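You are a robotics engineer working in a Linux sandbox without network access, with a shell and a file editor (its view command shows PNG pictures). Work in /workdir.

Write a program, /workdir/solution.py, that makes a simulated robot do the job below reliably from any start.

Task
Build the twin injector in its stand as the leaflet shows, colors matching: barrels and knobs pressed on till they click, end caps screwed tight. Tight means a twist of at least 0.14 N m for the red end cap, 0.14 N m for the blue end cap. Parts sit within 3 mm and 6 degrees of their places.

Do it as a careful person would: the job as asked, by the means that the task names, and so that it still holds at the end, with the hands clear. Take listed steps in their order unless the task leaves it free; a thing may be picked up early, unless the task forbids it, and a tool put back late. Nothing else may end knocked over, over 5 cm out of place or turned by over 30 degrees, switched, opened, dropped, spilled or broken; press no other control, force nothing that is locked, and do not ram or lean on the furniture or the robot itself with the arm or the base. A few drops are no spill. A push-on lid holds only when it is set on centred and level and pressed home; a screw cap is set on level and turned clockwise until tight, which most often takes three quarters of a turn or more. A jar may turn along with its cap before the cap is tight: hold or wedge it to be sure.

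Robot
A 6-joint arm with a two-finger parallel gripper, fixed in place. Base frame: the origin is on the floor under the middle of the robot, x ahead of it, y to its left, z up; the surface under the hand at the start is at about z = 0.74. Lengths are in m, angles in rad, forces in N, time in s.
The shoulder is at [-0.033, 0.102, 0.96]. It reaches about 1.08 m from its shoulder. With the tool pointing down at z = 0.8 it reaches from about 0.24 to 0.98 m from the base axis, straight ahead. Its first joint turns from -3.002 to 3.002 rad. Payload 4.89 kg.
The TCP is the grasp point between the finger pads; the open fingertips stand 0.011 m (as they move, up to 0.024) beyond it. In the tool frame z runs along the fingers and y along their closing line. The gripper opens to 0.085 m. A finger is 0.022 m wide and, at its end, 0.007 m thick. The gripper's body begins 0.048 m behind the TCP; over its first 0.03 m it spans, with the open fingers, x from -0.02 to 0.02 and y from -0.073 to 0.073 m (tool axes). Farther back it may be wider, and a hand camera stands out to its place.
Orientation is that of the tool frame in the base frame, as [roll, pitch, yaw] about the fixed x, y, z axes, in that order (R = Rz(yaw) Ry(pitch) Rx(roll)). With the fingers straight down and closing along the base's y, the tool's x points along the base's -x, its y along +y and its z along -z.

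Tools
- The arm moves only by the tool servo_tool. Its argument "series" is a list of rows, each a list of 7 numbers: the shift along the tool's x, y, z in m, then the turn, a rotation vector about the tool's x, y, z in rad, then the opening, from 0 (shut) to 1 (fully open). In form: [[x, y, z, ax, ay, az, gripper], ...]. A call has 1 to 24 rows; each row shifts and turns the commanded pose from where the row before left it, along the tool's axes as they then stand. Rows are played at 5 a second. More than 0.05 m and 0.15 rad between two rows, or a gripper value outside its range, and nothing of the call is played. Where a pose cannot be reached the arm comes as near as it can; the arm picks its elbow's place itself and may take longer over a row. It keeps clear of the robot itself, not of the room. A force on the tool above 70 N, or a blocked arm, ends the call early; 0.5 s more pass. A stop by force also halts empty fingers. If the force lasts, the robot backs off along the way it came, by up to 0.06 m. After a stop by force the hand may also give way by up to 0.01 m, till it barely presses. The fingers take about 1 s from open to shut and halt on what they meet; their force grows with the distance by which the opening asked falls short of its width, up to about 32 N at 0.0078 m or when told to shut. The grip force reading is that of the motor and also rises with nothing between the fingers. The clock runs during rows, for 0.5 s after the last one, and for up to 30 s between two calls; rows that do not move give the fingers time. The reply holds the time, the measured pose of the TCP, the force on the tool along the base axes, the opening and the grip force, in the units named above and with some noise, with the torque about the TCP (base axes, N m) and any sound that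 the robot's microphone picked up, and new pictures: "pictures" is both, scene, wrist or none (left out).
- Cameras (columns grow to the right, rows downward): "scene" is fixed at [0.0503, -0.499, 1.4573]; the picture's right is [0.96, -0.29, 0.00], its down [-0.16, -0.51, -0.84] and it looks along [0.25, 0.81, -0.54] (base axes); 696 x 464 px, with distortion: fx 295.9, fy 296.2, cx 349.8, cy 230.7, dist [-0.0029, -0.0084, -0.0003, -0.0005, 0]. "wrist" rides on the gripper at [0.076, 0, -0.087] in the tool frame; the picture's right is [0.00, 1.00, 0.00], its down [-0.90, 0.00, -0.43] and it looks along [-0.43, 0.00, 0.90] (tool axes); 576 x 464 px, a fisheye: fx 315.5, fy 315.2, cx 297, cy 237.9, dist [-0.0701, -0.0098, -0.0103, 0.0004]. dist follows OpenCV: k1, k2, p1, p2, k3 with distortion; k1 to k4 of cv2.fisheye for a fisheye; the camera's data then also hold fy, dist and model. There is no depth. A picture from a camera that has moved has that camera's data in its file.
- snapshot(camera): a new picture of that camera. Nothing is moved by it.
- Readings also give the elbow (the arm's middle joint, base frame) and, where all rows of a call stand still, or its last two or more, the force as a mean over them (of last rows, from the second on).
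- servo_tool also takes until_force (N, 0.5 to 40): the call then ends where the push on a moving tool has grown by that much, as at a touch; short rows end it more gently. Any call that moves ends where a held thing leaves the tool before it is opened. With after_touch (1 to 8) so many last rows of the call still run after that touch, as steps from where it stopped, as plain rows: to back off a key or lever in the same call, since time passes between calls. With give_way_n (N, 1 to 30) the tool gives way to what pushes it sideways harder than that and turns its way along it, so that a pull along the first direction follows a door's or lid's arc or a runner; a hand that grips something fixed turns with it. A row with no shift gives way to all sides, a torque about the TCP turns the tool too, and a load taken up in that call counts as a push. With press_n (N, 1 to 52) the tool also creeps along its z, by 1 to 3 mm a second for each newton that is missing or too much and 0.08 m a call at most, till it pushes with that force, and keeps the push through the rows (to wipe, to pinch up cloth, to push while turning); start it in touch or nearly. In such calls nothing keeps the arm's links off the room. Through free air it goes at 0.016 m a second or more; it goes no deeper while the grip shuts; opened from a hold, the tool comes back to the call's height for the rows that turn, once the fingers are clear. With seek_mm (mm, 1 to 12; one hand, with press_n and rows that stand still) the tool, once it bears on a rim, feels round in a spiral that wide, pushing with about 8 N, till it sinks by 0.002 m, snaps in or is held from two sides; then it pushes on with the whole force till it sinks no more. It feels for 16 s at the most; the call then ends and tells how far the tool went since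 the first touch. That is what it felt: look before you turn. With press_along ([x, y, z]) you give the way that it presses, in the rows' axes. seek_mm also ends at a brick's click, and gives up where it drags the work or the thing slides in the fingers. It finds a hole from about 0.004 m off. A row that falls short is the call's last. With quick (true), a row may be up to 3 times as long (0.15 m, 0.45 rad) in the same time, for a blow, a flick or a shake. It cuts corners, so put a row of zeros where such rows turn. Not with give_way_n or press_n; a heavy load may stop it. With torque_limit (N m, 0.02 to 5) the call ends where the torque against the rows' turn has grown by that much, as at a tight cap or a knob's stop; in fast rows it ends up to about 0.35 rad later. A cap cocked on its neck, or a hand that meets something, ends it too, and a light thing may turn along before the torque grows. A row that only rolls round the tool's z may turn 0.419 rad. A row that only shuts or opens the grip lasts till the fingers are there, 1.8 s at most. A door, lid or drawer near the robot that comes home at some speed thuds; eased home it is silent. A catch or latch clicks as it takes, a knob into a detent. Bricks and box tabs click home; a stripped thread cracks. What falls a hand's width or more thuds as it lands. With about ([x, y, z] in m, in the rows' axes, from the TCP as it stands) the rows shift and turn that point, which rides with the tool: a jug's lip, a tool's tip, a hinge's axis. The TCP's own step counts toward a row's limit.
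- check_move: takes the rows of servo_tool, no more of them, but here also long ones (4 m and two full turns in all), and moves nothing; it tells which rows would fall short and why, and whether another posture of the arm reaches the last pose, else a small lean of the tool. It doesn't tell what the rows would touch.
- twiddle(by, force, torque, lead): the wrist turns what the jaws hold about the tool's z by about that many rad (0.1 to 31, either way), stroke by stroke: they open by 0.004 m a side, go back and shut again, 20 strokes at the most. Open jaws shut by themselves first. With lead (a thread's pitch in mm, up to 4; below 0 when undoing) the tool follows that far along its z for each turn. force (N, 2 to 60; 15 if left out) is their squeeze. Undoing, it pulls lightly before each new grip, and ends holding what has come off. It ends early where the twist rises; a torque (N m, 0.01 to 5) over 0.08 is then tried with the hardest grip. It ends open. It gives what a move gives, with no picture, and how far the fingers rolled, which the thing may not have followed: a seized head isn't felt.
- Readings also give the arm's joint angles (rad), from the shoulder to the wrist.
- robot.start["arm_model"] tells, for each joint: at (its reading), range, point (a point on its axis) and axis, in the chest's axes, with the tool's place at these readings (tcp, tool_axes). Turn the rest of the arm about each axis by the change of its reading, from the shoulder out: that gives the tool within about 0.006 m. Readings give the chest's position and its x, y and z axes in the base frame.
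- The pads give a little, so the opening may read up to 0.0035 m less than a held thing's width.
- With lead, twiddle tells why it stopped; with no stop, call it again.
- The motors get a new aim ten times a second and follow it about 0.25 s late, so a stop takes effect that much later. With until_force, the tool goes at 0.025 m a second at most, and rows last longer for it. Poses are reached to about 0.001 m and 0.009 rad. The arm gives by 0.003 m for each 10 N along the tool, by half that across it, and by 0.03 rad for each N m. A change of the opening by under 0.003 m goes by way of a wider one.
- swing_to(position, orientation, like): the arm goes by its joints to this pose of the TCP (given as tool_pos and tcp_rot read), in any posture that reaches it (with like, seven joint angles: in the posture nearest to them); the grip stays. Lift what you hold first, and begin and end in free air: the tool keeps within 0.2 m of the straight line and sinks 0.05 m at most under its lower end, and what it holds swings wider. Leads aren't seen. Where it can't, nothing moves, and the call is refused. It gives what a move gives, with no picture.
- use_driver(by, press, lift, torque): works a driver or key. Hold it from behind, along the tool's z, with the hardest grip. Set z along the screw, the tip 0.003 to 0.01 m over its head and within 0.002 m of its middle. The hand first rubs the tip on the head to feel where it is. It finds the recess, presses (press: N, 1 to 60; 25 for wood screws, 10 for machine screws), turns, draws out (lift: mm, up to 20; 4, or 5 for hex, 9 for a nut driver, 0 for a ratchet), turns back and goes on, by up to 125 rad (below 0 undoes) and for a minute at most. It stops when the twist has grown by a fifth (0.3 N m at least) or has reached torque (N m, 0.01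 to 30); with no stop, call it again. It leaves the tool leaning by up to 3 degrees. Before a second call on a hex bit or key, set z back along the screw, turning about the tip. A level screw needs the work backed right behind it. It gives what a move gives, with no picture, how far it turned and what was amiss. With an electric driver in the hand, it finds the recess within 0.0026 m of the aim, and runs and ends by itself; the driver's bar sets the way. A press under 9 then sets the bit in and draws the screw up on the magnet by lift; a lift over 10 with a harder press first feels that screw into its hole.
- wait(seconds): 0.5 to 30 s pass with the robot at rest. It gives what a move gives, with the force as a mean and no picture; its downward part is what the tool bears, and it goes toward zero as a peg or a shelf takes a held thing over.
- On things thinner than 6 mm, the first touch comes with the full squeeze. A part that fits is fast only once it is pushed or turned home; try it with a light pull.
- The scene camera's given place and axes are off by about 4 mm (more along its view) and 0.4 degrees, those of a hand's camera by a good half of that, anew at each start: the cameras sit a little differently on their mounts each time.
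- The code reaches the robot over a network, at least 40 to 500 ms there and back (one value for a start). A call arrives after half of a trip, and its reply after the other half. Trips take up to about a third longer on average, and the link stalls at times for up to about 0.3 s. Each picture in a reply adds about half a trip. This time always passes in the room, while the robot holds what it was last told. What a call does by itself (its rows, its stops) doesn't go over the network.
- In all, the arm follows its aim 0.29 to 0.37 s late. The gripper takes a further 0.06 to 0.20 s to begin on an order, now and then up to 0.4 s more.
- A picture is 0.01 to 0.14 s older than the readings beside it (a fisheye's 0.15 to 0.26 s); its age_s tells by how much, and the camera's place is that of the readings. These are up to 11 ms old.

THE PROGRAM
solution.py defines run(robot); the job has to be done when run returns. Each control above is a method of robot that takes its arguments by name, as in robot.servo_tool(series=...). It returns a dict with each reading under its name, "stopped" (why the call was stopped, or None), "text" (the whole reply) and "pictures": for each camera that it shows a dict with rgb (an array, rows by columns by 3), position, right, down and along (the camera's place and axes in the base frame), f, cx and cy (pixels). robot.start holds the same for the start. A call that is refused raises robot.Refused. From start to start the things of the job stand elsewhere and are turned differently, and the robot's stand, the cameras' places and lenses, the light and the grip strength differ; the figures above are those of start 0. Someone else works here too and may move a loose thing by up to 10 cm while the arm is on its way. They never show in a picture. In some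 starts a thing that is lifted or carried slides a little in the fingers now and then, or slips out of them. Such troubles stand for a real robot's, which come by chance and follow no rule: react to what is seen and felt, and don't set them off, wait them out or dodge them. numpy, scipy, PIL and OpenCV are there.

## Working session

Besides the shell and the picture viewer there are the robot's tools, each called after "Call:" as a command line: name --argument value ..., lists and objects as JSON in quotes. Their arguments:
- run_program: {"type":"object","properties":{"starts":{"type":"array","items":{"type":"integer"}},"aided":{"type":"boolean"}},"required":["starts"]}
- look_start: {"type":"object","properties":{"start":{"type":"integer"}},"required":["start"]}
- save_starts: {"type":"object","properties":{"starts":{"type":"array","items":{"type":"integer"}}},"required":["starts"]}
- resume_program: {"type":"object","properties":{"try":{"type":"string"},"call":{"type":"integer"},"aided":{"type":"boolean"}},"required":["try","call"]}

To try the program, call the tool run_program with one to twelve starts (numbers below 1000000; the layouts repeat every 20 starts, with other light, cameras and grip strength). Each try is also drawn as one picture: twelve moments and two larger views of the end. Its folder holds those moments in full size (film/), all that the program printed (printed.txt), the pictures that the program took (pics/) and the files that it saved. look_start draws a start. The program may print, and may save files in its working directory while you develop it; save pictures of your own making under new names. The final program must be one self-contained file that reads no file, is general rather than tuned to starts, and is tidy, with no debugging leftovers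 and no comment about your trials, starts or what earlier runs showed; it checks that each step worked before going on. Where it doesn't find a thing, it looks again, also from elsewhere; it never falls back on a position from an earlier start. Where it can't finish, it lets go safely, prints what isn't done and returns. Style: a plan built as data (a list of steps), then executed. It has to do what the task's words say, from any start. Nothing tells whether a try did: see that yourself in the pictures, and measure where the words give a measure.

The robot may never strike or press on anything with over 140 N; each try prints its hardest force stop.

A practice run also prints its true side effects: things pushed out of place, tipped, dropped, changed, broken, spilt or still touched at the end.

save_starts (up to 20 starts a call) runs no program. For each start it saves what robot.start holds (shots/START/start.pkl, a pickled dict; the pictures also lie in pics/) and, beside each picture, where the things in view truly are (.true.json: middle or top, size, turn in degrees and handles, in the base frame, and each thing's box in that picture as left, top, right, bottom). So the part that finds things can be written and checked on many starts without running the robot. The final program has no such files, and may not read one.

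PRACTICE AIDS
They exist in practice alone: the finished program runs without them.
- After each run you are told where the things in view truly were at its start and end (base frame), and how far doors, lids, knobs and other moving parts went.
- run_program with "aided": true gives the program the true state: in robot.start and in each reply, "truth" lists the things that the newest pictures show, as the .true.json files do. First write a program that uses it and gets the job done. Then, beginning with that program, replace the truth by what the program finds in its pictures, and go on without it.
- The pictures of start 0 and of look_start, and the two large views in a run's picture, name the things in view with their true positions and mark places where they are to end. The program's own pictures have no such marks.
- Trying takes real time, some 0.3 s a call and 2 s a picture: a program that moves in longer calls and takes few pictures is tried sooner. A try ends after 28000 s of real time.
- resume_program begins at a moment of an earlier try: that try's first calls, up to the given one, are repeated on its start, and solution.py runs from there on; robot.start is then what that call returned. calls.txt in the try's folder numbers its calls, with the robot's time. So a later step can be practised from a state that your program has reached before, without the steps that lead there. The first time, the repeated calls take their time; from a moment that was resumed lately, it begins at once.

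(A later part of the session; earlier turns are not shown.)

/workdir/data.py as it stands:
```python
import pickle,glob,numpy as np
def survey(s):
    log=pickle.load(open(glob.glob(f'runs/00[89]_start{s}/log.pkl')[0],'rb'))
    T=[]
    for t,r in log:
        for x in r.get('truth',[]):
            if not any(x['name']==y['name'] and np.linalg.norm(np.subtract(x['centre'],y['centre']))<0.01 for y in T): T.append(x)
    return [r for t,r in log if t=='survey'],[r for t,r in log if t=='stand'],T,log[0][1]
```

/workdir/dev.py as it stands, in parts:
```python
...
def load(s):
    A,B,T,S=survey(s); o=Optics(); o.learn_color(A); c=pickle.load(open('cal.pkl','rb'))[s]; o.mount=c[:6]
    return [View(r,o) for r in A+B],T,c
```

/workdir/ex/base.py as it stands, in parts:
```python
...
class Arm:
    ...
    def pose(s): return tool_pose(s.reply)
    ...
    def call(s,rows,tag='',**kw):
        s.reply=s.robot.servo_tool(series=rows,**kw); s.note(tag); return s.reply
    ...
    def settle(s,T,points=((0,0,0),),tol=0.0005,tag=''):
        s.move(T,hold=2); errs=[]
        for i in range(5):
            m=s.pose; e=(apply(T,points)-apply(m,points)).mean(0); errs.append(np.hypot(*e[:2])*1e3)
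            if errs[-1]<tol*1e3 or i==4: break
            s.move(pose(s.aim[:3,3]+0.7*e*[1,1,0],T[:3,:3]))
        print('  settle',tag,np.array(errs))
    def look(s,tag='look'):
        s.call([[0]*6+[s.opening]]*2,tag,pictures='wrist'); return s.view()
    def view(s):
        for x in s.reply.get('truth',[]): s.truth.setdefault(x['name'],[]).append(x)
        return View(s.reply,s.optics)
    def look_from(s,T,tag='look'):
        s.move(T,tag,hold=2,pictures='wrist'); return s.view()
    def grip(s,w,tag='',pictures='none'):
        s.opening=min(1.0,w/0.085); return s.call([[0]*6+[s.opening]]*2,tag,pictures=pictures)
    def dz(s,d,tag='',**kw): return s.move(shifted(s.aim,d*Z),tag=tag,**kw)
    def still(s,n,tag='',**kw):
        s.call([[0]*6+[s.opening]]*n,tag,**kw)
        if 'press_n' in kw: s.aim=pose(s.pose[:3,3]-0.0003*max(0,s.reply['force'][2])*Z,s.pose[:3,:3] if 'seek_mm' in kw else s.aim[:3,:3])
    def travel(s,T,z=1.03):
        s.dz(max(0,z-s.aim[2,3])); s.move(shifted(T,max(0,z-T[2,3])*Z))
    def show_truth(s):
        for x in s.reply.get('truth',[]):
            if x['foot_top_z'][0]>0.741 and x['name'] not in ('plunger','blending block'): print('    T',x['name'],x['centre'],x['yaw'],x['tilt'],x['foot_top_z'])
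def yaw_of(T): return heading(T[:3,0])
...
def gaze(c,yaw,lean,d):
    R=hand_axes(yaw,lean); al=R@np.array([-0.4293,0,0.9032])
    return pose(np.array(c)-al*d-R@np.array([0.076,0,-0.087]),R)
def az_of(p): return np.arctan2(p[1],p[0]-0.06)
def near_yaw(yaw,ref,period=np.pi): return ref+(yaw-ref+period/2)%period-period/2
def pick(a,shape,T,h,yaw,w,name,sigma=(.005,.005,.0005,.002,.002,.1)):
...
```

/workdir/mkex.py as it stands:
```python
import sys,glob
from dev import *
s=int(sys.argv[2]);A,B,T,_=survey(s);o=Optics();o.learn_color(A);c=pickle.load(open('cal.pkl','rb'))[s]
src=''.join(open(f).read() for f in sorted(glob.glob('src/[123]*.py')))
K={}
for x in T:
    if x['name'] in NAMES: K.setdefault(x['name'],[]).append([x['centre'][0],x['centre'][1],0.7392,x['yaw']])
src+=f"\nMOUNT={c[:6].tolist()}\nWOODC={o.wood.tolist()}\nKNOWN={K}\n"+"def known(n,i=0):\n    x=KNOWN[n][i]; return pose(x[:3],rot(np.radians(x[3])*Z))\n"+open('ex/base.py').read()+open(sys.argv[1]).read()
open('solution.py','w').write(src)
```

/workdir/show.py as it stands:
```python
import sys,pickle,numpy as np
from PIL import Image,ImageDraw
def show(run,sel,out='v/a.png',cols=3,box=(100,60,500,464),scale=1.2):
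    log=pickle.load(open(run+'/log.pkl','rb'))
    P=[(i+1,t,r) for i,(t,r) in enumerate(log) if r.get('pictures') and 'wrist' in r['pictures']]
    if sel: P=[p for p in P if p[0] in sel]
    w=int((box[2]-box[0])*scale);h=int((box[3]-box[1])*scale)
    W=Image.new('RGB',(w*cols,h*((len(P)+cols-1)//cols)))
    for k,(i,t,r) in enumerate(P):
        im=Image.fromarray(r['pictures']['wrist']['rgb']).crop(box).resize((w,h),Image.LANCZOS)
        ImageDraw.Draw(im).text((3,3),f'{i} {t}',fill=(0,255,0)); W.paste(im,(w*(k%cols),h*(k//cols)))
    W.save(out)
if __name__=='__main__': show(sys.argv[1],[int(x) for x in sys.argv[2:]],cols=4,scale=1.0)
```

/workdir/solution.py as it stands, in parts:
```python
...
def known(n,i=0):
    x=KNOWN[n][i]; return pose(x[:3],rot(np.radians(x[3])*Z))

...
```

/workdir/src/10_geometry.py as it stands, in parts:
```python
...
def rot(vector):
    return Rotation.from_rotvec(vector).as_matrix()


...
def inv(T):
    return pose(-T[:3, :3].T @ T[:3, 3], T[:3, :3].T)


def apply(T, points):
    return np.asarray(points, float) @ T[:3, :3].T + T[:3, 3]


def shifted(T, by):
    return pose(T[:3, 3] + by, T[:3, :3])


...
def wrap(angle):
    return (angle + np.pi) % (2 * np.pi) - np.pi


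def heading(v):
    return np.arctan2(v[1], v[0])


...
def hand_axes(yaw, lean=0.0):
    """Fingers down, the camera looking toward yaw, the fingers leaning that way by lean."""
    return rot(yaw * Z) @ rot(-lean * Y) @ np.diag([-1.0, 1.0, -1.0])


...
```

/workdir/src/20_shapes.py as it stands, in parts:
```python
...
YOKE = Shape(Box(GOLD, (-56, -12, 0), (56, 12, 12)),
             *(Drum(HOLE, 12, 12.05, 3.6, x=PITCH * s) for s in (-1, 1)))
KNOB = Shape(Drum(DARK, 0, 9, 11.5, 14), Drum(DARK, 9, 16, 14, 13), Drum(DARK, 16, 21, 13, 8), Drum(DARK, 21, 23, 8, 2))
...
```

```bash
cd /workdir && cut -c1-135 runs/015_start11/printed.txt | head -62 | tr -s ' '
```

```text
 settle [0.7 0.46]
5 grip [629.2 255.1 928.1] [-1. 3.] 169.9 F [-0.19, -0.11, 0.11] M [-0.02, 0.02, -0.04] w 0.0464 41.2 
6 turn [629.5 255.2 927.9] [-1. 1.] 112.6 F [0.1, -0.8, 3.7] M [-0.04, 0.06, 0.03] w 0.0464 40.4 
7 turn [629.7 254.9 927.7] [-2. 3.] 55.3 F [-0.6, -0.2, 3.7] M [0.0, 0.06, 0.04] w 0.0464 40.7 
8 turn [629.6 254.6 927.5] [-3. 3.] 17.5 F [-0.4, -0.2, 0.8] M [-0.02, -0.03, -0.15] w 0.0464 41.3 stopped in row 5: the torque grew b
9 tighten [629.6 254.6 927.5] [-2. 2.] 16.7 F [-0.24, 0.11, 0.07] M [0.0, -0.04, 0.12] w 0.0464 41.1 
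10 tighten [629.6 254.6 927.5] [-2. 2.] 15.8 F [-0.19, -0.01, -0.22] M [0.0, -0.04, 0.12] w 0.0464 41.1 
11 tighten [629.6 254.6 927.5] [-2. 3.] 14.4 F [-0.28, 0.07, 0.14] M [0.0, -0.04, 0.09] w 0.0464 41.4 
12 tighten [629.5 254.7 927.5] [-4. 3.] 13.4 F [-0.21, 0.06, -0.01] M [0.01, -0.03, 0.08] w 0.0464 40.8 
13 tighten [629.5 254.7 927.5] [-4. 3.] 12.1 F [-0.21, 0.22, -0.1] M [0.0, -0.02, 0.11] w 0.0464 41.1 
14 tighten [629.5 254.7 927.5] [-4. 2.] 11.1 F [-0.1, 0.03, 0.17] M [0.02, 0.04, 0.12] w 0.0464 41.0 
15 tighten [629.5 254.7 927.5] [-4. 3.] 9.8 F [-0.28, 0.17, -0.24] M [0.01, 0.02, 0.09] w 0.0464 40.9 
16 tighten [629.4 254.6 927.5] [-4. 1.] 8.7 F [-0.37, -0.4, 0.12] M [-0.01, 0.03, 0.1] w 0.0464 41.0 
17 tighten [629.4 254.6 927.5] [-4. 1.] 7.7 F [-0.13, -0.13, 0.02] M [0.03, 0.0, 0.1] w 0.0464 41.1 
18 tighten [629.4 254.6 927.5] [-4. 1.] 6.3 F [-0.22, -0.06, 0.41] M [0.02, -0.05, 0.09] w 0.0464 41.5 
19 tighten [629.4 254.6 927.5] [-4. 2.] 5.5 F [-0.5, -0.38, 0.15] M [0.0, 0.0, 0.13] w 0.0464 40.8 
20 tighten [629.4 254.6 927.5] [-4. 2.] 4.2 F [-0.42, -0.27, 0.05] M [-0.02, 0.0, 0.1] w 0.0464 41.5 
21 look [629.4 254.6 927.5] [-4. 2.] 4.2 F [0.1, -0.16, 0.0] M [0.02, -0.01, 0.07] w 0.0464 40.8 
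 T red barrel [0.629, 0.255, 0.853] -76.0 0 [0.794, 0.913]
 T red end cap [0.629, 0.255, 0.91] 5.0 0 [0.901, 0.919]
 T blue barrel [0.67, 0.195, 0.854] 48.0 0 [0.794, 0.913]
 T blue end cap [0.671, 0.195, 0.912] -145.0 0 [0.903, 0.921]
22 open [629.4 254.5 927.5] [-4. 2.] 4.2 F [-0.06, -0.14, 0.13] M [-0.02, -0.01, 0.0] w 0.0561 0.0 
23 up [ 629.5 254.6 1017.4] [-4. 2.] 4.2 F [0.02, 0.07, 0.67] M [0.01, -0.02, 0.0] w 0.0561 0.0 
 T red barrel [0.629, 0.255, 0.853] -76.0 0 [0.794, 0.913]
 T red end cap [0.629, 0.255, 0.91] 5.0 0 [0.901, 0.919]
 T blue barrel [0.67, 0.195, 0.854] 48.0 0 [0.794, 0.913]
 T blue end cap [0.671, 0.195, 0.912] -145.0 0 [0.903, 0.921]
 settle [0.11]
27 grip [671.1 196. 927.8] [-2. -2.] 169.4 F [0.11, -0.12, 0.0] M [0.0, 0.01, 0.0] w 0.0462 40.5 
28 turn [670.8 195.5 927.5] [-1. 1.] 112.3 F [0.0, -2.2, 4.6] M [-0.1, 0.05, 0.05] w 0.0462 40.6 
29 turn [670.7 195.7 927.3] [-4. 3.] 54.9 F [-1.7, -1.2, 3.7] M [-0.01, 0.01, 0.02] w 0.0462 41.2 
30 turn [670.6 196. 927.1] [-5. 4.] -2.4 F [-0.8, -0.5, 5.4] M [-0.01, 0.05, 0.02] w 0.0462 40.6 
31 turn [670.5 196.5 927. ] [-5. 4.] -59.6 F [-4.4, -0.4, 5.1] M [-0.05, 0.16, 0.0] w 0.0462 40.6 
32 turn [670.9 196.5 926.8] [-3. 5.] -116.8 F [-0.1, -0.1, 3.5] M [0.0, 0.05, 0.03] w 0.0462 40.6 
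33 open [670.7 196.4 925.2] [-3. 5.] -116.8 F [-0.19, -0.25, 0.89] M [0.03, -0.01, 0.02] w 0.0565 0.0 
34 back [670.8 196.5 925. ] [2. 5.] 169.7 F [0.2, 0.1, 0.5] M [-0.01, 0.01, 0.01] w 0.0565 0.1 
 settle [0.51 0.51 0.7 0.7 0.94]
40 grip [670.2 195.6 927.6] [-3. -7.] 169.7 F [0.02, 0.16, 0.24] M [0.0, -0.01, 0.02] w 0.0466 40.8 
41 turn [670.5 195.8 927.3] [-6. 1.] 112.4 F [-1.5, -0.5, 3.7] M [0.01, 0.04, 0.05] w 0.0466 40.9 
42 turn [670.2 195.9 927.1] [-2. 1.] 55.3 F [-0.4, 0.6, 2.6] M [0.0, 0.02, 0.04] w 0.0466 41.0 
43 turn [670.5 196.1 926.8] [1. 2.] -2.0 F [-0.4, 0.4, 5.3] M [0.13, 0.09, 0.01] w 0.0466 40.2 
44 turn [670.5 195.8 926.6] [ 1. -1.] -59.5 F [0.1, 0.0, 2.1] M [0.01, 0.02, 0.04] w 0.0466 40.7 
45 turn [670.3 195.7 926.3] [-2. -3.] -116.8 F [-0.3, 0.1, 2.4] M [-0.01, 0.0, 0.04] w 0.0466 40.7 
46 open [670.2 195.7 925.3] [-2. -3.] -116.8 F [0.05, 0.02, 0.69] M [-0.04, -0.01, -0.02] w 0.0557 0.0 
47 back [670.3 195.5 925. ] [ 0. -0.] 169.7 F [-0.2, 0.1, 0.3] M [-0.02, 0.0, 0.02] w 0.0557 0.0 
 settle [0.41]
49 grip [671.4 195.8 926.4] [-1. 0.] 169.8 F [0.17, -0.16, 0.14] M [-0.02, 0.0, 0.02] w 0.0469 40.5 
50 turn [671.4 195.6 926.3] [-1. 0.] 162.9 F [-0.4, -0.3, 0.6] M [0.02, 0.0, -0.13] w 0.0469 40.8 stopped in row 3: the torque grew by
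51 tighten [671.3 195.6 926.3] [-1. 0.] 162.2 F [0.19, -0.4, 0.01] M [0.02, 0.03, 0.13] w 0.0469 40.3 
52 tighten [671.3 195.6 926.3] [-0. 0.] 160.8 F [-0.14, -0.09, 0.09] M [-0.02, 0.0, 0.11] w 0.0469 40.8 
53 tighten [671.3 195.5 926.3] [ 1. -0.] 160.0 F [0.1, -0.2, 0.05] M [0.02, 0.0, 0.11] w 0.0469 40.7 
54 tighten [671.3 195.5 926.3] [-0. 0.] 158.6 F [0.07, -0.35, -0.06] M [0.02, 0.04, 0.11] w 0.0469 40.6 
55 tighten [671.3 195.5 926.3] [ 0. -0.] 157.5 F [-0.27, -0.71, 0.13] M [0.01, 0.0, 0.1] w 0.0469 40.1 
56 tighten [671.4 195.2 926.2] [ 0. -0.] 156.3 F [-0.04, -0.19, -0.17] M [-0.01, 0.02, 0.11] w 0.0469 40.1 
57 tighten [671.4 195.2 926.2] [ 0. -0.] 155.2 F [0.03, -0.3, 0.02] M [-0.03, 0.03, 0.15] w 0.0469 40.4 
58 tighten [671.4 195.2 926.2] [ 0. -0.] 154.1 F [-0.2, -0.65, -0.01] M [-0.01, 0.0, 0.11] w 0.0469 40.5 
59 tighten [671.6 195.3 926.2] [-1. 3.] 152.9 F [-1.17, -0.75, 0.18] M [-0.05, 0.05, 0.1] w 0.0469 40.5 
60 tighten [671.6 195.3 926.2] [-0. 3.] 152.0 F [-0.24, -0.04, -0.01] M [-0.04, -0.01, 0.13] w 0.0469 40.8 
61 tighten [671.8 195.4 926.3] [-2. 4.] 150.6 F [-0.92, -0.11, 0.09] M [-0.01, 0.04, 0.11] w 0.0469 40.3 
62 tighten [671.8 195.4 926.3] [-2. 4.] 149.4 F [-0.53, -0.11, -0.09] M [0.02, 0.01, 0.09] w 0.0469 40.4 
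63 look [671.8 195.4 926.3] [-2. 4.] 149.4 F [-0.22, 0.01, -0.04] M [0.02, 0.01, 0.09] w 0.0469 40.3 
```

```bash
cd /workdir && cat > ex/m5.py <<'EOF'
def go(a,robot):
    a.opening=0
    def tr(): a.look(''); print('   ',[(x['name'],x['yaw'],x['foot_top_z']) for x in a.reply['truth'] if 'blue' in x['name']])
    for F in (4,10,16,22,30):
        a.still(8,f'press {F}',press_n=F)
        for k in range(3): a.call([[0,0,0,0,0,0.05,0]]*4,'turn',press_n=F)
        tr()
    a.still(8,'press 3',press_n=3)
    for k in range(5): a.call([[0,0,0,0,0,0.1,0]]*4,'turn',press_n=3)
    tr()
EOF
python3 mkex.py ex/m5.py 11; python3 - <<'EOF'
import pickle,numpy as np
from PIL import Image
import glob
print(glob.glob('/workdir/runs/00[2-6]*/pics/*wrist.png')[:5])
EOF
```

```text
['/workdir/runs/005_start4/pics/000_wrist.png', '/workdir/runs/005_start4/pics/019_wrist.png', '/workdir/runs/005_start4/pics/015_wrist.png', '/workdir/runs/005_start4/pics/011_wrist.png', '/workdir/runs/005_start15/pics/007_wrist.png']
```

Call:
resume_program --try "runs/015_start11" --call 265 --aided true

```text
start 11: the program ran to its end; ended at 657 s after 32 calls; force stops 0; side effects: ti plunger1 is still touched; ti cap1 is still touched; picture: runs/016_start11/film.png
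truly, at the start (base frame, m): injector stand middle [0.649, 0.225, 0.766], turned -55.0 degrees; blending block middle [0.44, 0.102, 0.764], turned 156.0 degrees; plunger middle [0.613, -0.147, 0.817], turned -67.0 degrees; plunger middle [0.842, -0.199, 0.817], turned -123.0 degrees; gold yoke middle [0.716, -0.028, 0.746], turned -167.0 degrees; red barrel middle [0.514, 0.359, 0.799], turned 30.0 degrees; red end cap middle [0.607, -0.018, 0.749], turned -130.0 degrees; push-on knob middle [0.63, 0.06, 0.752], turned -67.0 degrees; blue barrel middle [0.483, 0.196, 0.799], turned 130.0 degrees; blue end cap middle [0.848, -0.031, 0.749], turned 44.0 degrees; push-on knob middle [0.745, 0.13, 0.752], turned -135.0 degrees
truly, at the end (base frame, m): injector stand middle [0.649, 0.225, 0.766], turned -55.0 degrees; blending block middle [0.65, 0.225, 0.784], turned -55.0 degrees; plunger middle [0.629, 0.255, 0.891], turned -119.0 degrees; plunger middle [0.671, 0.196, 0.891], turned -82.0 degrees; gold yoke middle [0.716, -0.028, 0.746], turned -167.0 degrees; red barrel middle [0.629, 0.255, 0.853], turned -76.0 degrees; red end cap middle [0.629, 0.255, 0.91], turned 5.0 degrees; push-on knob middle [0.63, 0.06, 0.752], turned -67.0 degrees; blue barrel middle [0.671, 0.196, 0.854], turned 133.0 degrees; blue end cap middle [0.671, 0.196, 0.91], turned 63.0 degrees; push-on knob middle [0.745, 0.13, 0.752], turned -135.0 degrees; leaflet middle [0.74, 0.406, 0.873], turned -46.0 degrees; barrel board middle [0.361, 0.318, 0.751], turned -45.0 degrees
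.7  
8 turn [671.3 195.3 926.3] [-5.  5.] 93.1 F [-3.8, -0.7, 10.4] M [-0.03, 0.22, 0.2] w 0.0467 40.3  
9 turn [671.2 195.4 926.3] [-2.  4.] 81.5 F [-3.3, -2.0, 9.4] M [-0.03, 0.21, 0.21] w 0.0467 41.3  
    [('blue barrel', -20.0, [0.794, 0.913]), ('blue end cap', -86.0, [0.901, 0.919])]
11 press 16 [671.3 195.4 926.2] [-1.  2.] 81.2 F [-3.24, -0.77, 15.2] M [-0.04, 0.18, 0.1] w 0.0467 41.0  
12 turn [671.4 195.7 926.1] [-1. -1.] 70.1 F [-4.0, -1.3, 15.4] M [-0.04, 0.17, 0.23] w 0.0467 40.1  
13 turn [671.2 195.7 925.3] [-2. -3.] 58.7 F [-3.0, -0.7, 15.3] M [-0.03, 0.13, 0.26] w 0.0467 40.5  
14 turn [671.4 195.8 925. ] [-2. -3.] 47.3 F [-2.7, -0.5, 14.9] M [0.01, 0.06, 0.24] w 0.0467 41.0  
    [('blue barrel', -48.0, [0.794, 0.913]), ('blue end cap', -119.0, [0.9, 0.919])]
16 press 22 [671.9 196.4 921.4] [-1. -1.] 46.8 F [-3.91, -0.45, 19.38] M [0.08, 0.13, 0.02] w 0.0467 40.5  
17 turn [671.7 196.4 920.7] [ 3. -7.] 36.1 F [-5.6, -1.0, 22.2] M [0.01, 0.13, 0.27] w 0.0467 40.7  
18 turn [671.2 196.2 920.6] [ 0. -9.] 24.6 F [-3.7, -0.1, 21.5] M [-0.02, 0.07, 0.22] w 0.0467 40.0  
19 turn [671.6 195.9 920.6] [ 0. -7.] 13.3 F [-4.3, -0.4, 22.1] M [-0.04, 0.07, 0.27] w 0.0467 40.2  
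    [('blue barrel', -81.0, [0.794, 0.913]), ('blue end cap', -151.0, [0.901, 0.919])]
21 press 30 [671.7 196.1 920.6] [ 0. -9.] 12.7 F [-5.51, -0.4, 29.02] M [-0.02, 0.09, 0.11] w 0.0467 40.3  
22 turn [672.5 196.4 920.6] [-6. -7.] 1.7 F [-5.3, 0.1, 30.0] M [-0.03, 0.16, 0.31] w 0.0467 40.5  
23 turn [672.4 196.1 920.5] [-7. -6.] -9.7 F [-5.7, -0.7, 29.8] M [-0.16, 0.06, 0.34] w 0.0467 40.8  
24 turn [672.5 195.8 920.5] [-7. -8.] -21.3 F [-3.0, -1.6, 29.4] M [-0.23, 0.02, 0.28] w 0.0467 39.9  
    [('blue barrel', -113.0, [0.794, 0.913]), ('blue end cap', 177.0, [0.901, 0.919])]
26 press 3 [672.3 195.4 920.6] [-5. -8.] -21.7 F [0.35, -0.55, 5.97] M [-0.11, -0.24, 0.03] w 0.0467 39.4  
27 turn [671.6 195.3 920.6] [-12.  -5.] -44.7 F [1.1, -2.3, 3.0] M [-0.26, -0.06, 0.11] w 0.0467 39.5  
28 turn [671.6 195.3 920.6] [-16.   3.] -67.5 F [-0.2, -2.2, 2.7] M [-0.35, 0.01, 0.15] w 0.0467 39.9  
29 turn [671.1 195.2 920.5] [-15.   6.] -90.3 F [-1.3, -3.9, 3.6] M [-0.37, 0.12, 0.13] w 0.0467 39.5  
30 turn [670.3 194.8 920.5] [-10.   8.] -113.2 F [-1.8, -1.7, 3.8] M [-0.32, 0.3, 0.12] w 0.0467 39.2  
31 turn [670.3 195.6 920.5] [-9. 11.] -136.4 F [-2.8, -1.1, 4.1] M [-0.12, 0.23, 0.07] w 0.0467 39.6  
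    [('blue barrel', 133.0, [0.794, 0.913]), ('blue end cap', 63.0, [0.901, 0.919])]
```

```bash
cd /workdir && cut -c1-135 runs/016_start11/printed.txt | head -9 | tr -s ' '; python3 - <<'EOF'
import pickle,numpy as np
from PIL import Image
from data import survey
for run in ('runs/003_start14',):
    L=pickle.load(open(run+'/log.pkl','rb'))
    print([(i,x[0]) for i,x in enumerate(L)] if isinstance(L[0],tuple) else type(L[0]))
EOF
ls runs/002_start9/pics runs/003_start14/pics | grep png
```

```text
1 press 4 [671.5 195.6 926.4] [-3. 2.] 150.0 F [-0.67, -0.29, 3.62] M [0.01, 0.0, 0.08] w 0.0467 40.0 
2 turn [671.2 195.4 926.3] [-3. -0.] 138.7 F [-0.2, -0.5, 4.9] M [0.01, 0.04, 0.13] w 0.0467 40.7 
3 turn [671.4 195.4 926.4] [-5. 3.] 127.2 F [-0.9, 0.0, 4.8] M [0.02, 0.04, 0.19] w 0.0467 40.9 
4 turn [671.2 195.2 926.3] [-3. 2.] 116.0 F [-1.6, 0.9, 4.8] M [-0.03, 0.05, 0.15] w 0.0467 40.8 
 [('blue barrel', 8.0, [0.794, 0.913]), ('blue end cap', -51.0, [0.901, 0.919])]
6 press 10 [671.3 195.2 926.3] [-4. 4.] 115.8 F [-2.11, -0.49, 9.17] M [-0.04, 0.13, 0.06] w 0.0467 40.2 
7 turn [671. 195.1 926.3] [-3. 1.] 104.5 F [-3.3, -0.9, 9.0] M [-0.03, 0.2, 0.16] w 0.0467 40.7 
8 turn [671.3 195.3 926.3] [-5. 5.] 93.1 F [-3.8, -0.7, 10.4] M [-0.03, 0.22, 0.2] w 0.0467 40.3 
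9 turn [671.2 195.4 926.3] [-2. 4.] 81.5 F [-3.3, -2.0, 9.4] M [-0.03, 0.21, 0.21] w 0.0467 41.3 
[(0, 'leaf'), (1, 'leaf'), (2, 'leaf'), (3, 'leaf'), (4, 'leaf'), (5, 'leaf'), (6, 'injector stand'), (7, 'injector stand'), (8, 'injector stand'), (9, 'gold yoke'), (10, 'gold yoke'), (11, 'gold yoke'), (12, 'red end cap'), (13, 'red end cap'), (14, 'red end cap'), (15, 'push-on knob'), (16, 'push-on knob'), (17, 'push-on knob'), (18, 'red barrel'), (19, 'red barrel'), (20, 'red barrel'), (21, 'plunger'), (22, 'plunger'), (23, 'plunger'), (24, 'blending block'), (25, 'blending block'), (26, 'blending block')]
000_scene.png
000_wrist.png
002_wrist.png
003_wrist.png
005_wrist.png
006_wrist.png
007_wrist.png
009_wrist.png
010_wrist.png
000_scene.png
000_wrist.png
002_wrist.png
003_wrist.png
005_wrist.png
006_wrist.png
007_wrist.png
009_wrist.png
014_wrist.png
018_wrist.png
022_wrist.png
026_wrist.png
030_wrist.png
034_wrist.png
038_wrist.png
042_wrist.png
046_wrist.png
050_wrist.png
054_wrist.png
058_wrist.png
063_wrist.png
066_wrist.png
070_wrist.png
074_wrist.png
078_wrist.png
082_wrist.png
086_wrist.png
089_wrist.png
093_wrist.png
```

```bash
cd /workdir
cat > ex/m6.py <<'EOF'
B=pose([0.6502,0.2254,0.7592],rot(np.radians(-54.73)*Z))
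def go(a,robot):
    az=az_of(B[:3,3]); yaw=near_yaw(yaw_of(B),az)
    a.dz(0.03)
    for y in (az-1.5,az,az+1.5): a.look_from(gaze(apply(B,[0,0,0.18]),y,0.0,0.20),'rods')
    P=known('gold yoke')
    a.dz(max(0,1.05-a.aim[2,3]))
    H,H2=pick(a,YOKE,P,0.028,near_yaw(yaw_of(P),az_of(P[:3,3])),0.05,'yoke')
    S=pose(apply(B,[0,0,0.054+0.155]),B[:3,:3]); goal=S@inv(H2)
    if abs(wrap(heading(-goal[:3,0])-az))>1.6: goal=S@pose(R=rot(np.pi*Z))@inv(H2)
    a.travel(shifted(goal,0.04*Z),1.05); a.look_from(shifted(goal,0.03*Z),'over rods')
    a.settle(shifted(goal,0.004*Z),[H2[:3,3]]); a.look('at rods')
    a.dz(-0.030,'down',until_force=3,step=0.003); a.still(3,'rest',pictures='wrist')
    if a.pose[2,3]>goal[2,3]-0.003: a.still(24,'seek',press_n=4,seek_mm=3)
    a.still(10,'press',press_n=5); a.still(10,'press',press_n=5); a.look(); a.show_truth()
    a.grip(0.04,'open'); a.dz(0.07,'up',hold=2,pictures='wrist'); a.view(); a.show_truth()
    for i,s in enumerate((-1,1)):
        P=known('push-on knob',i)
        a.dz(max(0,1.05-a.aim[2,3]))
        H,H2=pick(a,KNOB,P,0.027,az_of(P[:3,3]),0.05,'knob')
        tip=apply(B,[s*0.036,0,0.054+0.155]); R=hand_axes(yaw); goal=pose(tip-R@H[:3,3],R)
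        a.travel(shifted(goal,0.04*Z),1.05); a.look_from(shifted(goal,0.03*Z),'over tip')
        a.settle(shifted(goal,0.004*Z),[H[:3,3]]); a.look('at tip')
        a.dz(-0.018,'down',until_force=3,step=0.003); a.still(3,'rest',pictures='wrist')
        if a.pose[2,3]>goal[2,3]-0.002: a.still(24,'seek',press_n=4,seek_mm=3)
        for F in (5,9,13,17,22,28,35):
            a.still(8,f'press {F}',press_n=F)
            if 'heard' in a.reply: break
        a.look(); a.grip(0.045,'open'); a.dz(0.07,'up',hold=2,pictures='wrist'); a.view(); a.show_truth()
EOF
sed -i "s/x\['name'\] not in ('plunger','blending block')/x['foot_top_z'][0]>0.93/" ex/base.py
python3 mkex.py ex/m6.py 11
```

```text
(no output)
```

Call:
resume_program --try "runs/015_start11" --call 267 --aided true

```text
start 11: the program ran to its end; ended at 755 s after 77 calls; force stops 0; side effects: none; picture: runs/017_start11/film.png
truly, at the start (base frame, m): injector stand middle [0.649, 0.225, 0.766], turned -55.0 degrees; blending block middle [0.44, 0.102, 0.764], turned 156.0 degrees; plunger middle [0.613, -0.147, 0.817], turned -67.0 degrees; plunger middle [0.842, -0.199, 0.817], turned -123.0 degrees; gold yoke middle [0.716, -0.028, 0.746], turned -167.0 degrees; red barrel middle [0.514, 0.359, 0.799], turned 30.0 degrees; red end cap middle [0.607, -0.018, 0.749], turned -130.0 degrees; push-on knob middle [0.63, 0.06, 0.752], turned -67.0 degrees; blue barrel middle [0.483, 0.196, 0.799], turned 130.0 degrees; blue end cap middle [0.848, -0.031, 0.749], turned 44.0 degrees; push-on knob middle [0.745, 0.13, 0.752], turned -135.0 degrees
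truly, at the end (base frame, m): injector stand middle [0.649, 0.225, 0.766], turned -55.0 degrees; blending block middle [0.65, 0.225, 0.784], turned -55.0 degrees; plunger middle [0.629, 0.255, 0.892], turned -120.0 degrees; plunger middle [0.671, 0.196, 0.892], turned -172.0 degrees; gold yoke middle [0.65, 0.226, 0.955], turned 125.0 degrees; red barrel middle [0.629, 0.255, 0.854], turned -76.0 degrees; red end cap middle [0.629, 0.255, 0.91], turned 5.0 degrees; push-on knob middle [0.629, 0.255, 0.973], turned -129.0 degrees; blue barrel middle [0.671, 0.196, 0.854], turned 39.0 degrees; blue end cap middle [0.671, 0.196, 0.91], turned -17.0 degrees; push-on knob middle [0.671, 0.196, 0.973], turned 160.0 degrees; leaflet middle [0.74, 0.406, 0.873], turned -46.0 degrees; barrel board middle [0.361, 0.318, 0.751], turned -45.0 degrees
0.973] -129.0 0 [0.961, 0.985]
56 knob over [745.2 129.1 826. ] [-1. -0.] 10.8 F [0.26, -0.04, -0.71] M [0.0, 0.02, -0.04] w 0.0501 0.1  
  fit knob [746.86 130.97 739.17] tilt [-0.01  0.02] yaw -135.00 0.42 123
  settle  [0.15]
59 knob grip [746.8 131.1 766.1] [-1. -0.] 10.8 F [0.06, 0.15, 0.29] M [-0.01, 0.0, 0.02] w 0.0277 41.7  
60 knob lift [747.1 131.  826.6] [-1. -0.] 10.8 F [-0.28, -0.44, 0.35] M [0.0, 0.01, 0.02] w 0.0277 41.7  
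  hand [-0.03 -0.13 26.93] [    0.01    -0.57 -1000.  ] -> [-1.11  0.24 26.67] [    1.67    -0.85 -1000.  ] 0.37 92
63 over tip [ 671.3  195.6 1026. ] [4. 1.] -54.5 F [0.59, -0.08, -0.2] M [0.01, -0.02, -0.01] w 0.0277 42.0  
  settle  [0.4]
65 at tip [671.1 196.4 999.4] [4. 1.] -54.5 F [0.21, -0.34, -0.34] M [-0.02, 0.03, 0.0] w 0.0277 41.7  
66 down [671.1 195.6 987.6] [-1.  1.] -54.5 F [-0.2, -2.3, -1.8] M [-0.11, 0.04, 0.03] w 0.0277 41.6 stopped in row 7: the force on the tool changed by as much as was aske {'heard': 'snap', 'stopped in row 7': "the force on the tool changed by as much as was asked; the commanded pose now lies on the row's line, as far along as the tool got"}
67 rest [671.4 195.6 988.2] [-1.  1.] -55.0 F [-0.04, -0.81, -1.77] M [-0.01, 0.0, -0.01] w 0.0277 42.1  
68 press 5 [671.2 195.8 987.5] [-3.  0.] -55.1 F [-0.46, -1.12, 4.4] M [-0.04, 0.05, 0.01] w 0.0277 42.1  
69 press 9 [671.6 195.7 987.4] [-3.  0.] -55.1 F [-1.08, -1.21, 8.2] M [-0.06, 0.12, 0.0] w 0.0277 41.9  
70 press 13 [671.9 195.6 987.5] [-1.  1.] -55.0 F [-1.48, -1.62, 12.17] M [-0.04, 0.18, 0.05] w 0.0277 41.3  
71 press 17 [671.8 195.8 987.4] [-3. -3.] -55.1 F [-1.32, -1.94, 16.11] M [-0.1, 0.14, 0.0] w 0.0277 42.1  
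72 press 22 [671.5 195.8 987.3] [-0. -7.] -55.1 F [-1.14, -1.87, 21.27] M [-0.08, 0.11, -0.06] w 0.0277 42.1  
73 press 28 [671.7 195.9 987. ] [  1. -10.] -55.1 F [-1.3, -1.84, 26.88] M [0.02, 0.04, 0.0] w 0.0277 41.7  
74 press 35 [672.4 196.1 977.5] [  2. -12.] -55.1 F [-1.65, -1.81, 28.93] M [0.0, 0.05, -0.01] w 0.0274 41.7  
75 look [672.4 196.1 977.5] [  2. -12.] -55.0 F [-2.19, -1.8, 29.4] M [0.01, 0.08, 0.02] w 0.0274 41.7  
76 open [672.8 196.2 977.9] [  1. -10.] -55.0 F [-0.31, 0.09, 0.0] M [0.0, 0.01, 0.01] w 0.0451 0.1  
77 up [ 671.   196.7 1032.1] [-1. -2.] -55.0 F [-0.44, -0.3, 0.84] M [-0.01, 0.03, 0.03] w 0.0451 0.1  
    T gold yoke [0.65, 0.226, 0.955] 125.0 0 [0.949, 0.961]
    T push-on knob [0.629, 0.255, 0.973] -129.0 0 [0.961, 0.985]
    T push-on knob [0.671, 0.196, 0.973] 160.0 0 [0.961, 0.985]
```

```bash
cd /workdir && cut -c1-135 runs/017_start11/printed.txt | head -52 | tr -s ' '; grep -n heard runs/017_start11/printed.txt | cut -c1-30;  rm -f v/*; python3 show.py runs/017_start11
```

```text
2 rods [ 665.1 206.2 1042.3] [-6. -0.] -177.8 F [0.2, 0.5, -0.1] M [0.02, 0.01, 0.01] w 0.0559 0.0 {'out of reach, approached as far 
3 rods [ 641.7 220.6 1035.4] [-6. -2.] 20.4 F [0.13, 0.18, -0.2] M [0.0, 0.01, 0.02] w 0.0559 0.1 
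4 rods [ 653.3 215.4 1032.2] [-5. -2.] 106.6 F [0.0, -0.08, -0.28] M [0.03, -0.03, -0.03] w 0.0559 0.0 
8 yoke over [715. -30.2 826.8] [-7. 1.] 12.4 F [0.49, -0.21, -0.67] M [0.05, 0.01, 0.02] w 0.0502 0.1 
 fit yoke [715.89 -27.88 739.1 ] tilt [-0.12 -0.01] yaw -167.56 0.98 222
 settle [0.44]
11 yoke grip [715.4 -28.1 766.5] [-6. 1.] 12.4 F [-0.04, 0.05, 0.2] M [0.02, 0.01, -0.01] w 0.024 41.7 
12 yoke lift [715.1 -28.3 827.5] [-6. 1.] 12.4 F [-0.28, 0.07, -0.35] M [0.0, 0.05, 0.0] w 0.024 42.0 
 hand [-0.58 0.26 27.4 ] [ 2.12 -5.58 -999.98] -> [-0.93 0.87 28.14] [ 5.64 -5.88 -999.97] 0.94 242
15 over rods [ 649.1 225.4 1025.7] [-6. 5.] -54.5 F [0.11, -0.02, -1.2] M [-0.02, -0.01, 0.02] w 0.024 41.6 
 settle [0.57 0.9 0.3 ]
19 at rods [649.1 225.4 999.1] [3. 9.] -55.0 F [0.24, 0.14, -0.52] M [0.01, 0.02, -0.01] w 0.024 41.4 
20 down [649.6 225.2 975.8] [2. 8.] -55.0 F [-0.7, 0.0, 0.1] M [-0.04, -0.04, -0.01] w 0.024 42.2 stopped in row 11: the force on the t
21 rest [649.6 225.2 975.8] [2. 8.] -55.0 F [-0.04, 0.13, 0.47] M [-0.09, -0.06, 0.0] w 0.024 42.1 
22 press [649.1 225.7 975.6] [-0. 4.] -55.0 F [-0.09, -0.48, 3.6] M [-0.09, -0.05, -0.01] w 0.024 41.8 
23 press [649.6 225.9 975.7] [-2. 6.] -55.0 F [-0.12, -0.13, 4.25] M [-0.12, -0.01, -0.01] w 0.024 41.9 
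24 look [649.6 225.9 975.7] [-2. 6.] -55.0 F [-0.22, -0.06, 4.27] M [-0.12, -0.05, -0.03] w 0.024 42.3 
 T gold yoke [0.65, 0.226, 0.955] 125.0 0 [0.949, 0.961]
25 open [649.5 225.9 975.7] [-2. 6.] -55.0 F [-0.2, 0.0, -0.09] M [0.0, -0.02, 0.01] w 0.0401 0.1 
26 up [ 649.8 225.4 1042.9] [-2. 6.] -55.0 F [-0.71, -0.37, 0.48] M [-0.04, 0.03, -0.01] w 0.0401 0.0 
 T gold yoke [0.65, 0.226, 0.955] 125.0 0 [0.949, 0.961]
30 knob over [629.9 59.7 824.9] [-1. -4.] 6.0 F [0.51, -0.42, -0.6] M [-0.01, 0.02, 0.03] w 0.0502 0.0 
 fit knob [631.93 60.24 739.15] tilt [-0.02 0.01] yaw -67.01 0.46 124
 settle [1.3 0.27]
34 knob grip [632.1 60.4 766.2] [-1. -4.] 5.9 F [0.14, -0.09, 0.26] M [-0.01, 0.02, 0.04] w 0.0265 42.0 
35 knob lift [632.4 60.7 826.8] [-1. -4.] 6.0 F [-0.32, 0.11, 0.27] M [0.01, 0.01, -0.03] w 0.0265 42.1 
 hand [ 0.3 -0.1 27.05] [ -3.98 -1.58 -999.99] -> [-1.53 0.02 26.64] [ -0.23 -1.67 -1000. ] 0.19 81
38 over tip [ 629.2 254.6 1025.6] [-1. -7.] -54.9 F [-0.03, -0.1, -0.25] M [-0.01, 0.01, 0.01] w 0.0265 41.6 
 settle [0.47]
40 at tip [629.3 254.5 999.9] [-4. -2.] -54.9 F [0.15, 0.16, -0.17] M [-0.05, -0.02, -0.02] w 0.0265 41.8 
41 down [629.5 254.6 987.5] [-7. -3.] -54.9 F [0.8, -2.1, -1.7] M [-0.11, -0.01, -0.02] w 0.0265 41.9 stopped in row 6: the force on th
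42 rest [629.5 254.7 987.6] [-7. -3.] -54.9 F [0.27, -1.55, -1.94] M [-0.11, 0.0, -0.01] w 0.0265 42.0 
43 press 5 [629.4 254.8 987.4] [-5. -4.] -54.9 F [0.04, -1.55, 5.03] M [-0.05, 0.03, 0.01] w 0.0265 42.3 
44 press 9 [629.6 254.9 987.3] [-4. -3.] -54.9 F [-0.58, -1.38, 8.21] M [-0.06, 0.1, 0.0] w 0.0265 42.0 
45 press 13 [629.5 255.1 987.3] [-5. -5.] -54.9 F [-0.59, -1.87, 12.49] M [-0.15, 0.15, -0.01] w 0.0265 41.8 
46 press 17 [629.5 255. 987.2] [-3. -9.] -54.9 F [-0.4, -2.02, 16.28] M [-0.02, 0.07, 0.01] w 0.0265 41.7 
47 press 22 [629.7 254.8 987.1] [ -1. -11.] -54.9 F [-0.61, -1.63, 21.22] M [0.01, 0.08, 0.01] w 0.0265 41.4 
48 press 28 [629.9 255.1 985.3] [ -0. -15.] -54.9 F [-1.08, -2.26, 25.89] M [0.02, 0.03, -0.02] w 0.0265 41.6 
49 press 35 [630.5 255.2 976.5] [ 2. -14.] -54.8 F [-1.49, -1.94, 29.28] M [0.05, 0.02, 0.04] w 0.0265 41.4 
50 look [630.6 255.1 976.4] [ 2. -14.] -54.9 F [-1.62, -1.81, 26.48] M [0.02, 0.05, -0.01] w 0.0266 41.9 
51 open [631. 255.3 976.7] [ 0. -13.] -54.9 F [-0.31, -0.26, 0.34] M [0.03, -0.01, 0.02] w 0.0447 0.1 
52 up [ 627.8 254.3 1032.3] [-4. -5.] -54.9 F [-0.31, -0.03, 0.9] M [0.04, 0.02, 0.04] w 0.0447 0.0 
 T gold yoke [0.65, 0.226, 0.955] 125.0 0 [0.949, 0.961]
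 T push-on knob [0.629, 0.255, 0.973] -129.0 0 [0.961, 0.985]
56 knob over [745.2 129.1 826. ] [-1. -0.] 10.8 F [0.26, -0.04, -0.71] M [0.0, 0.02, -0.04] w 0.0501 0.1 
 fit knob [746.86 130.97 739.17] tilt [-0.01 0.02] yaw -135.00 0.42 123
 settle [0.15]
59 knob grip [746.8 131.1 766.1] [-1. -0.] 10.8 F [0.06, 0.15, 0.29] M [-0.01, 0.0, 0.02] w 0.0277 41.7 
60 knob lift [747.1 131. 826.6] [-1. -0.] 10.8 F [-0.28, -0.44, 0.35] M [0.0, 0.01, 0.02] w 0.0277 41.7 
 hand [-0.03 -0.13 26.93] [ 0.01 -0.57 -1000. ] -> [-1.11 0.24 26.67] [ 1.67 -0.85 -1000. ] 0.37 92
63 over tip [ 671.3 195.6 1026. ] [4. 1.] -54.5 F [0.59, -0.08, -0.2] M [0.01, -0.02, -0.01] w 0.0277 42.0 
 settle [0.4]
31:41 down [629.5 254.6 987.5]
54:66 down [671.1 195.6 987.6]
```

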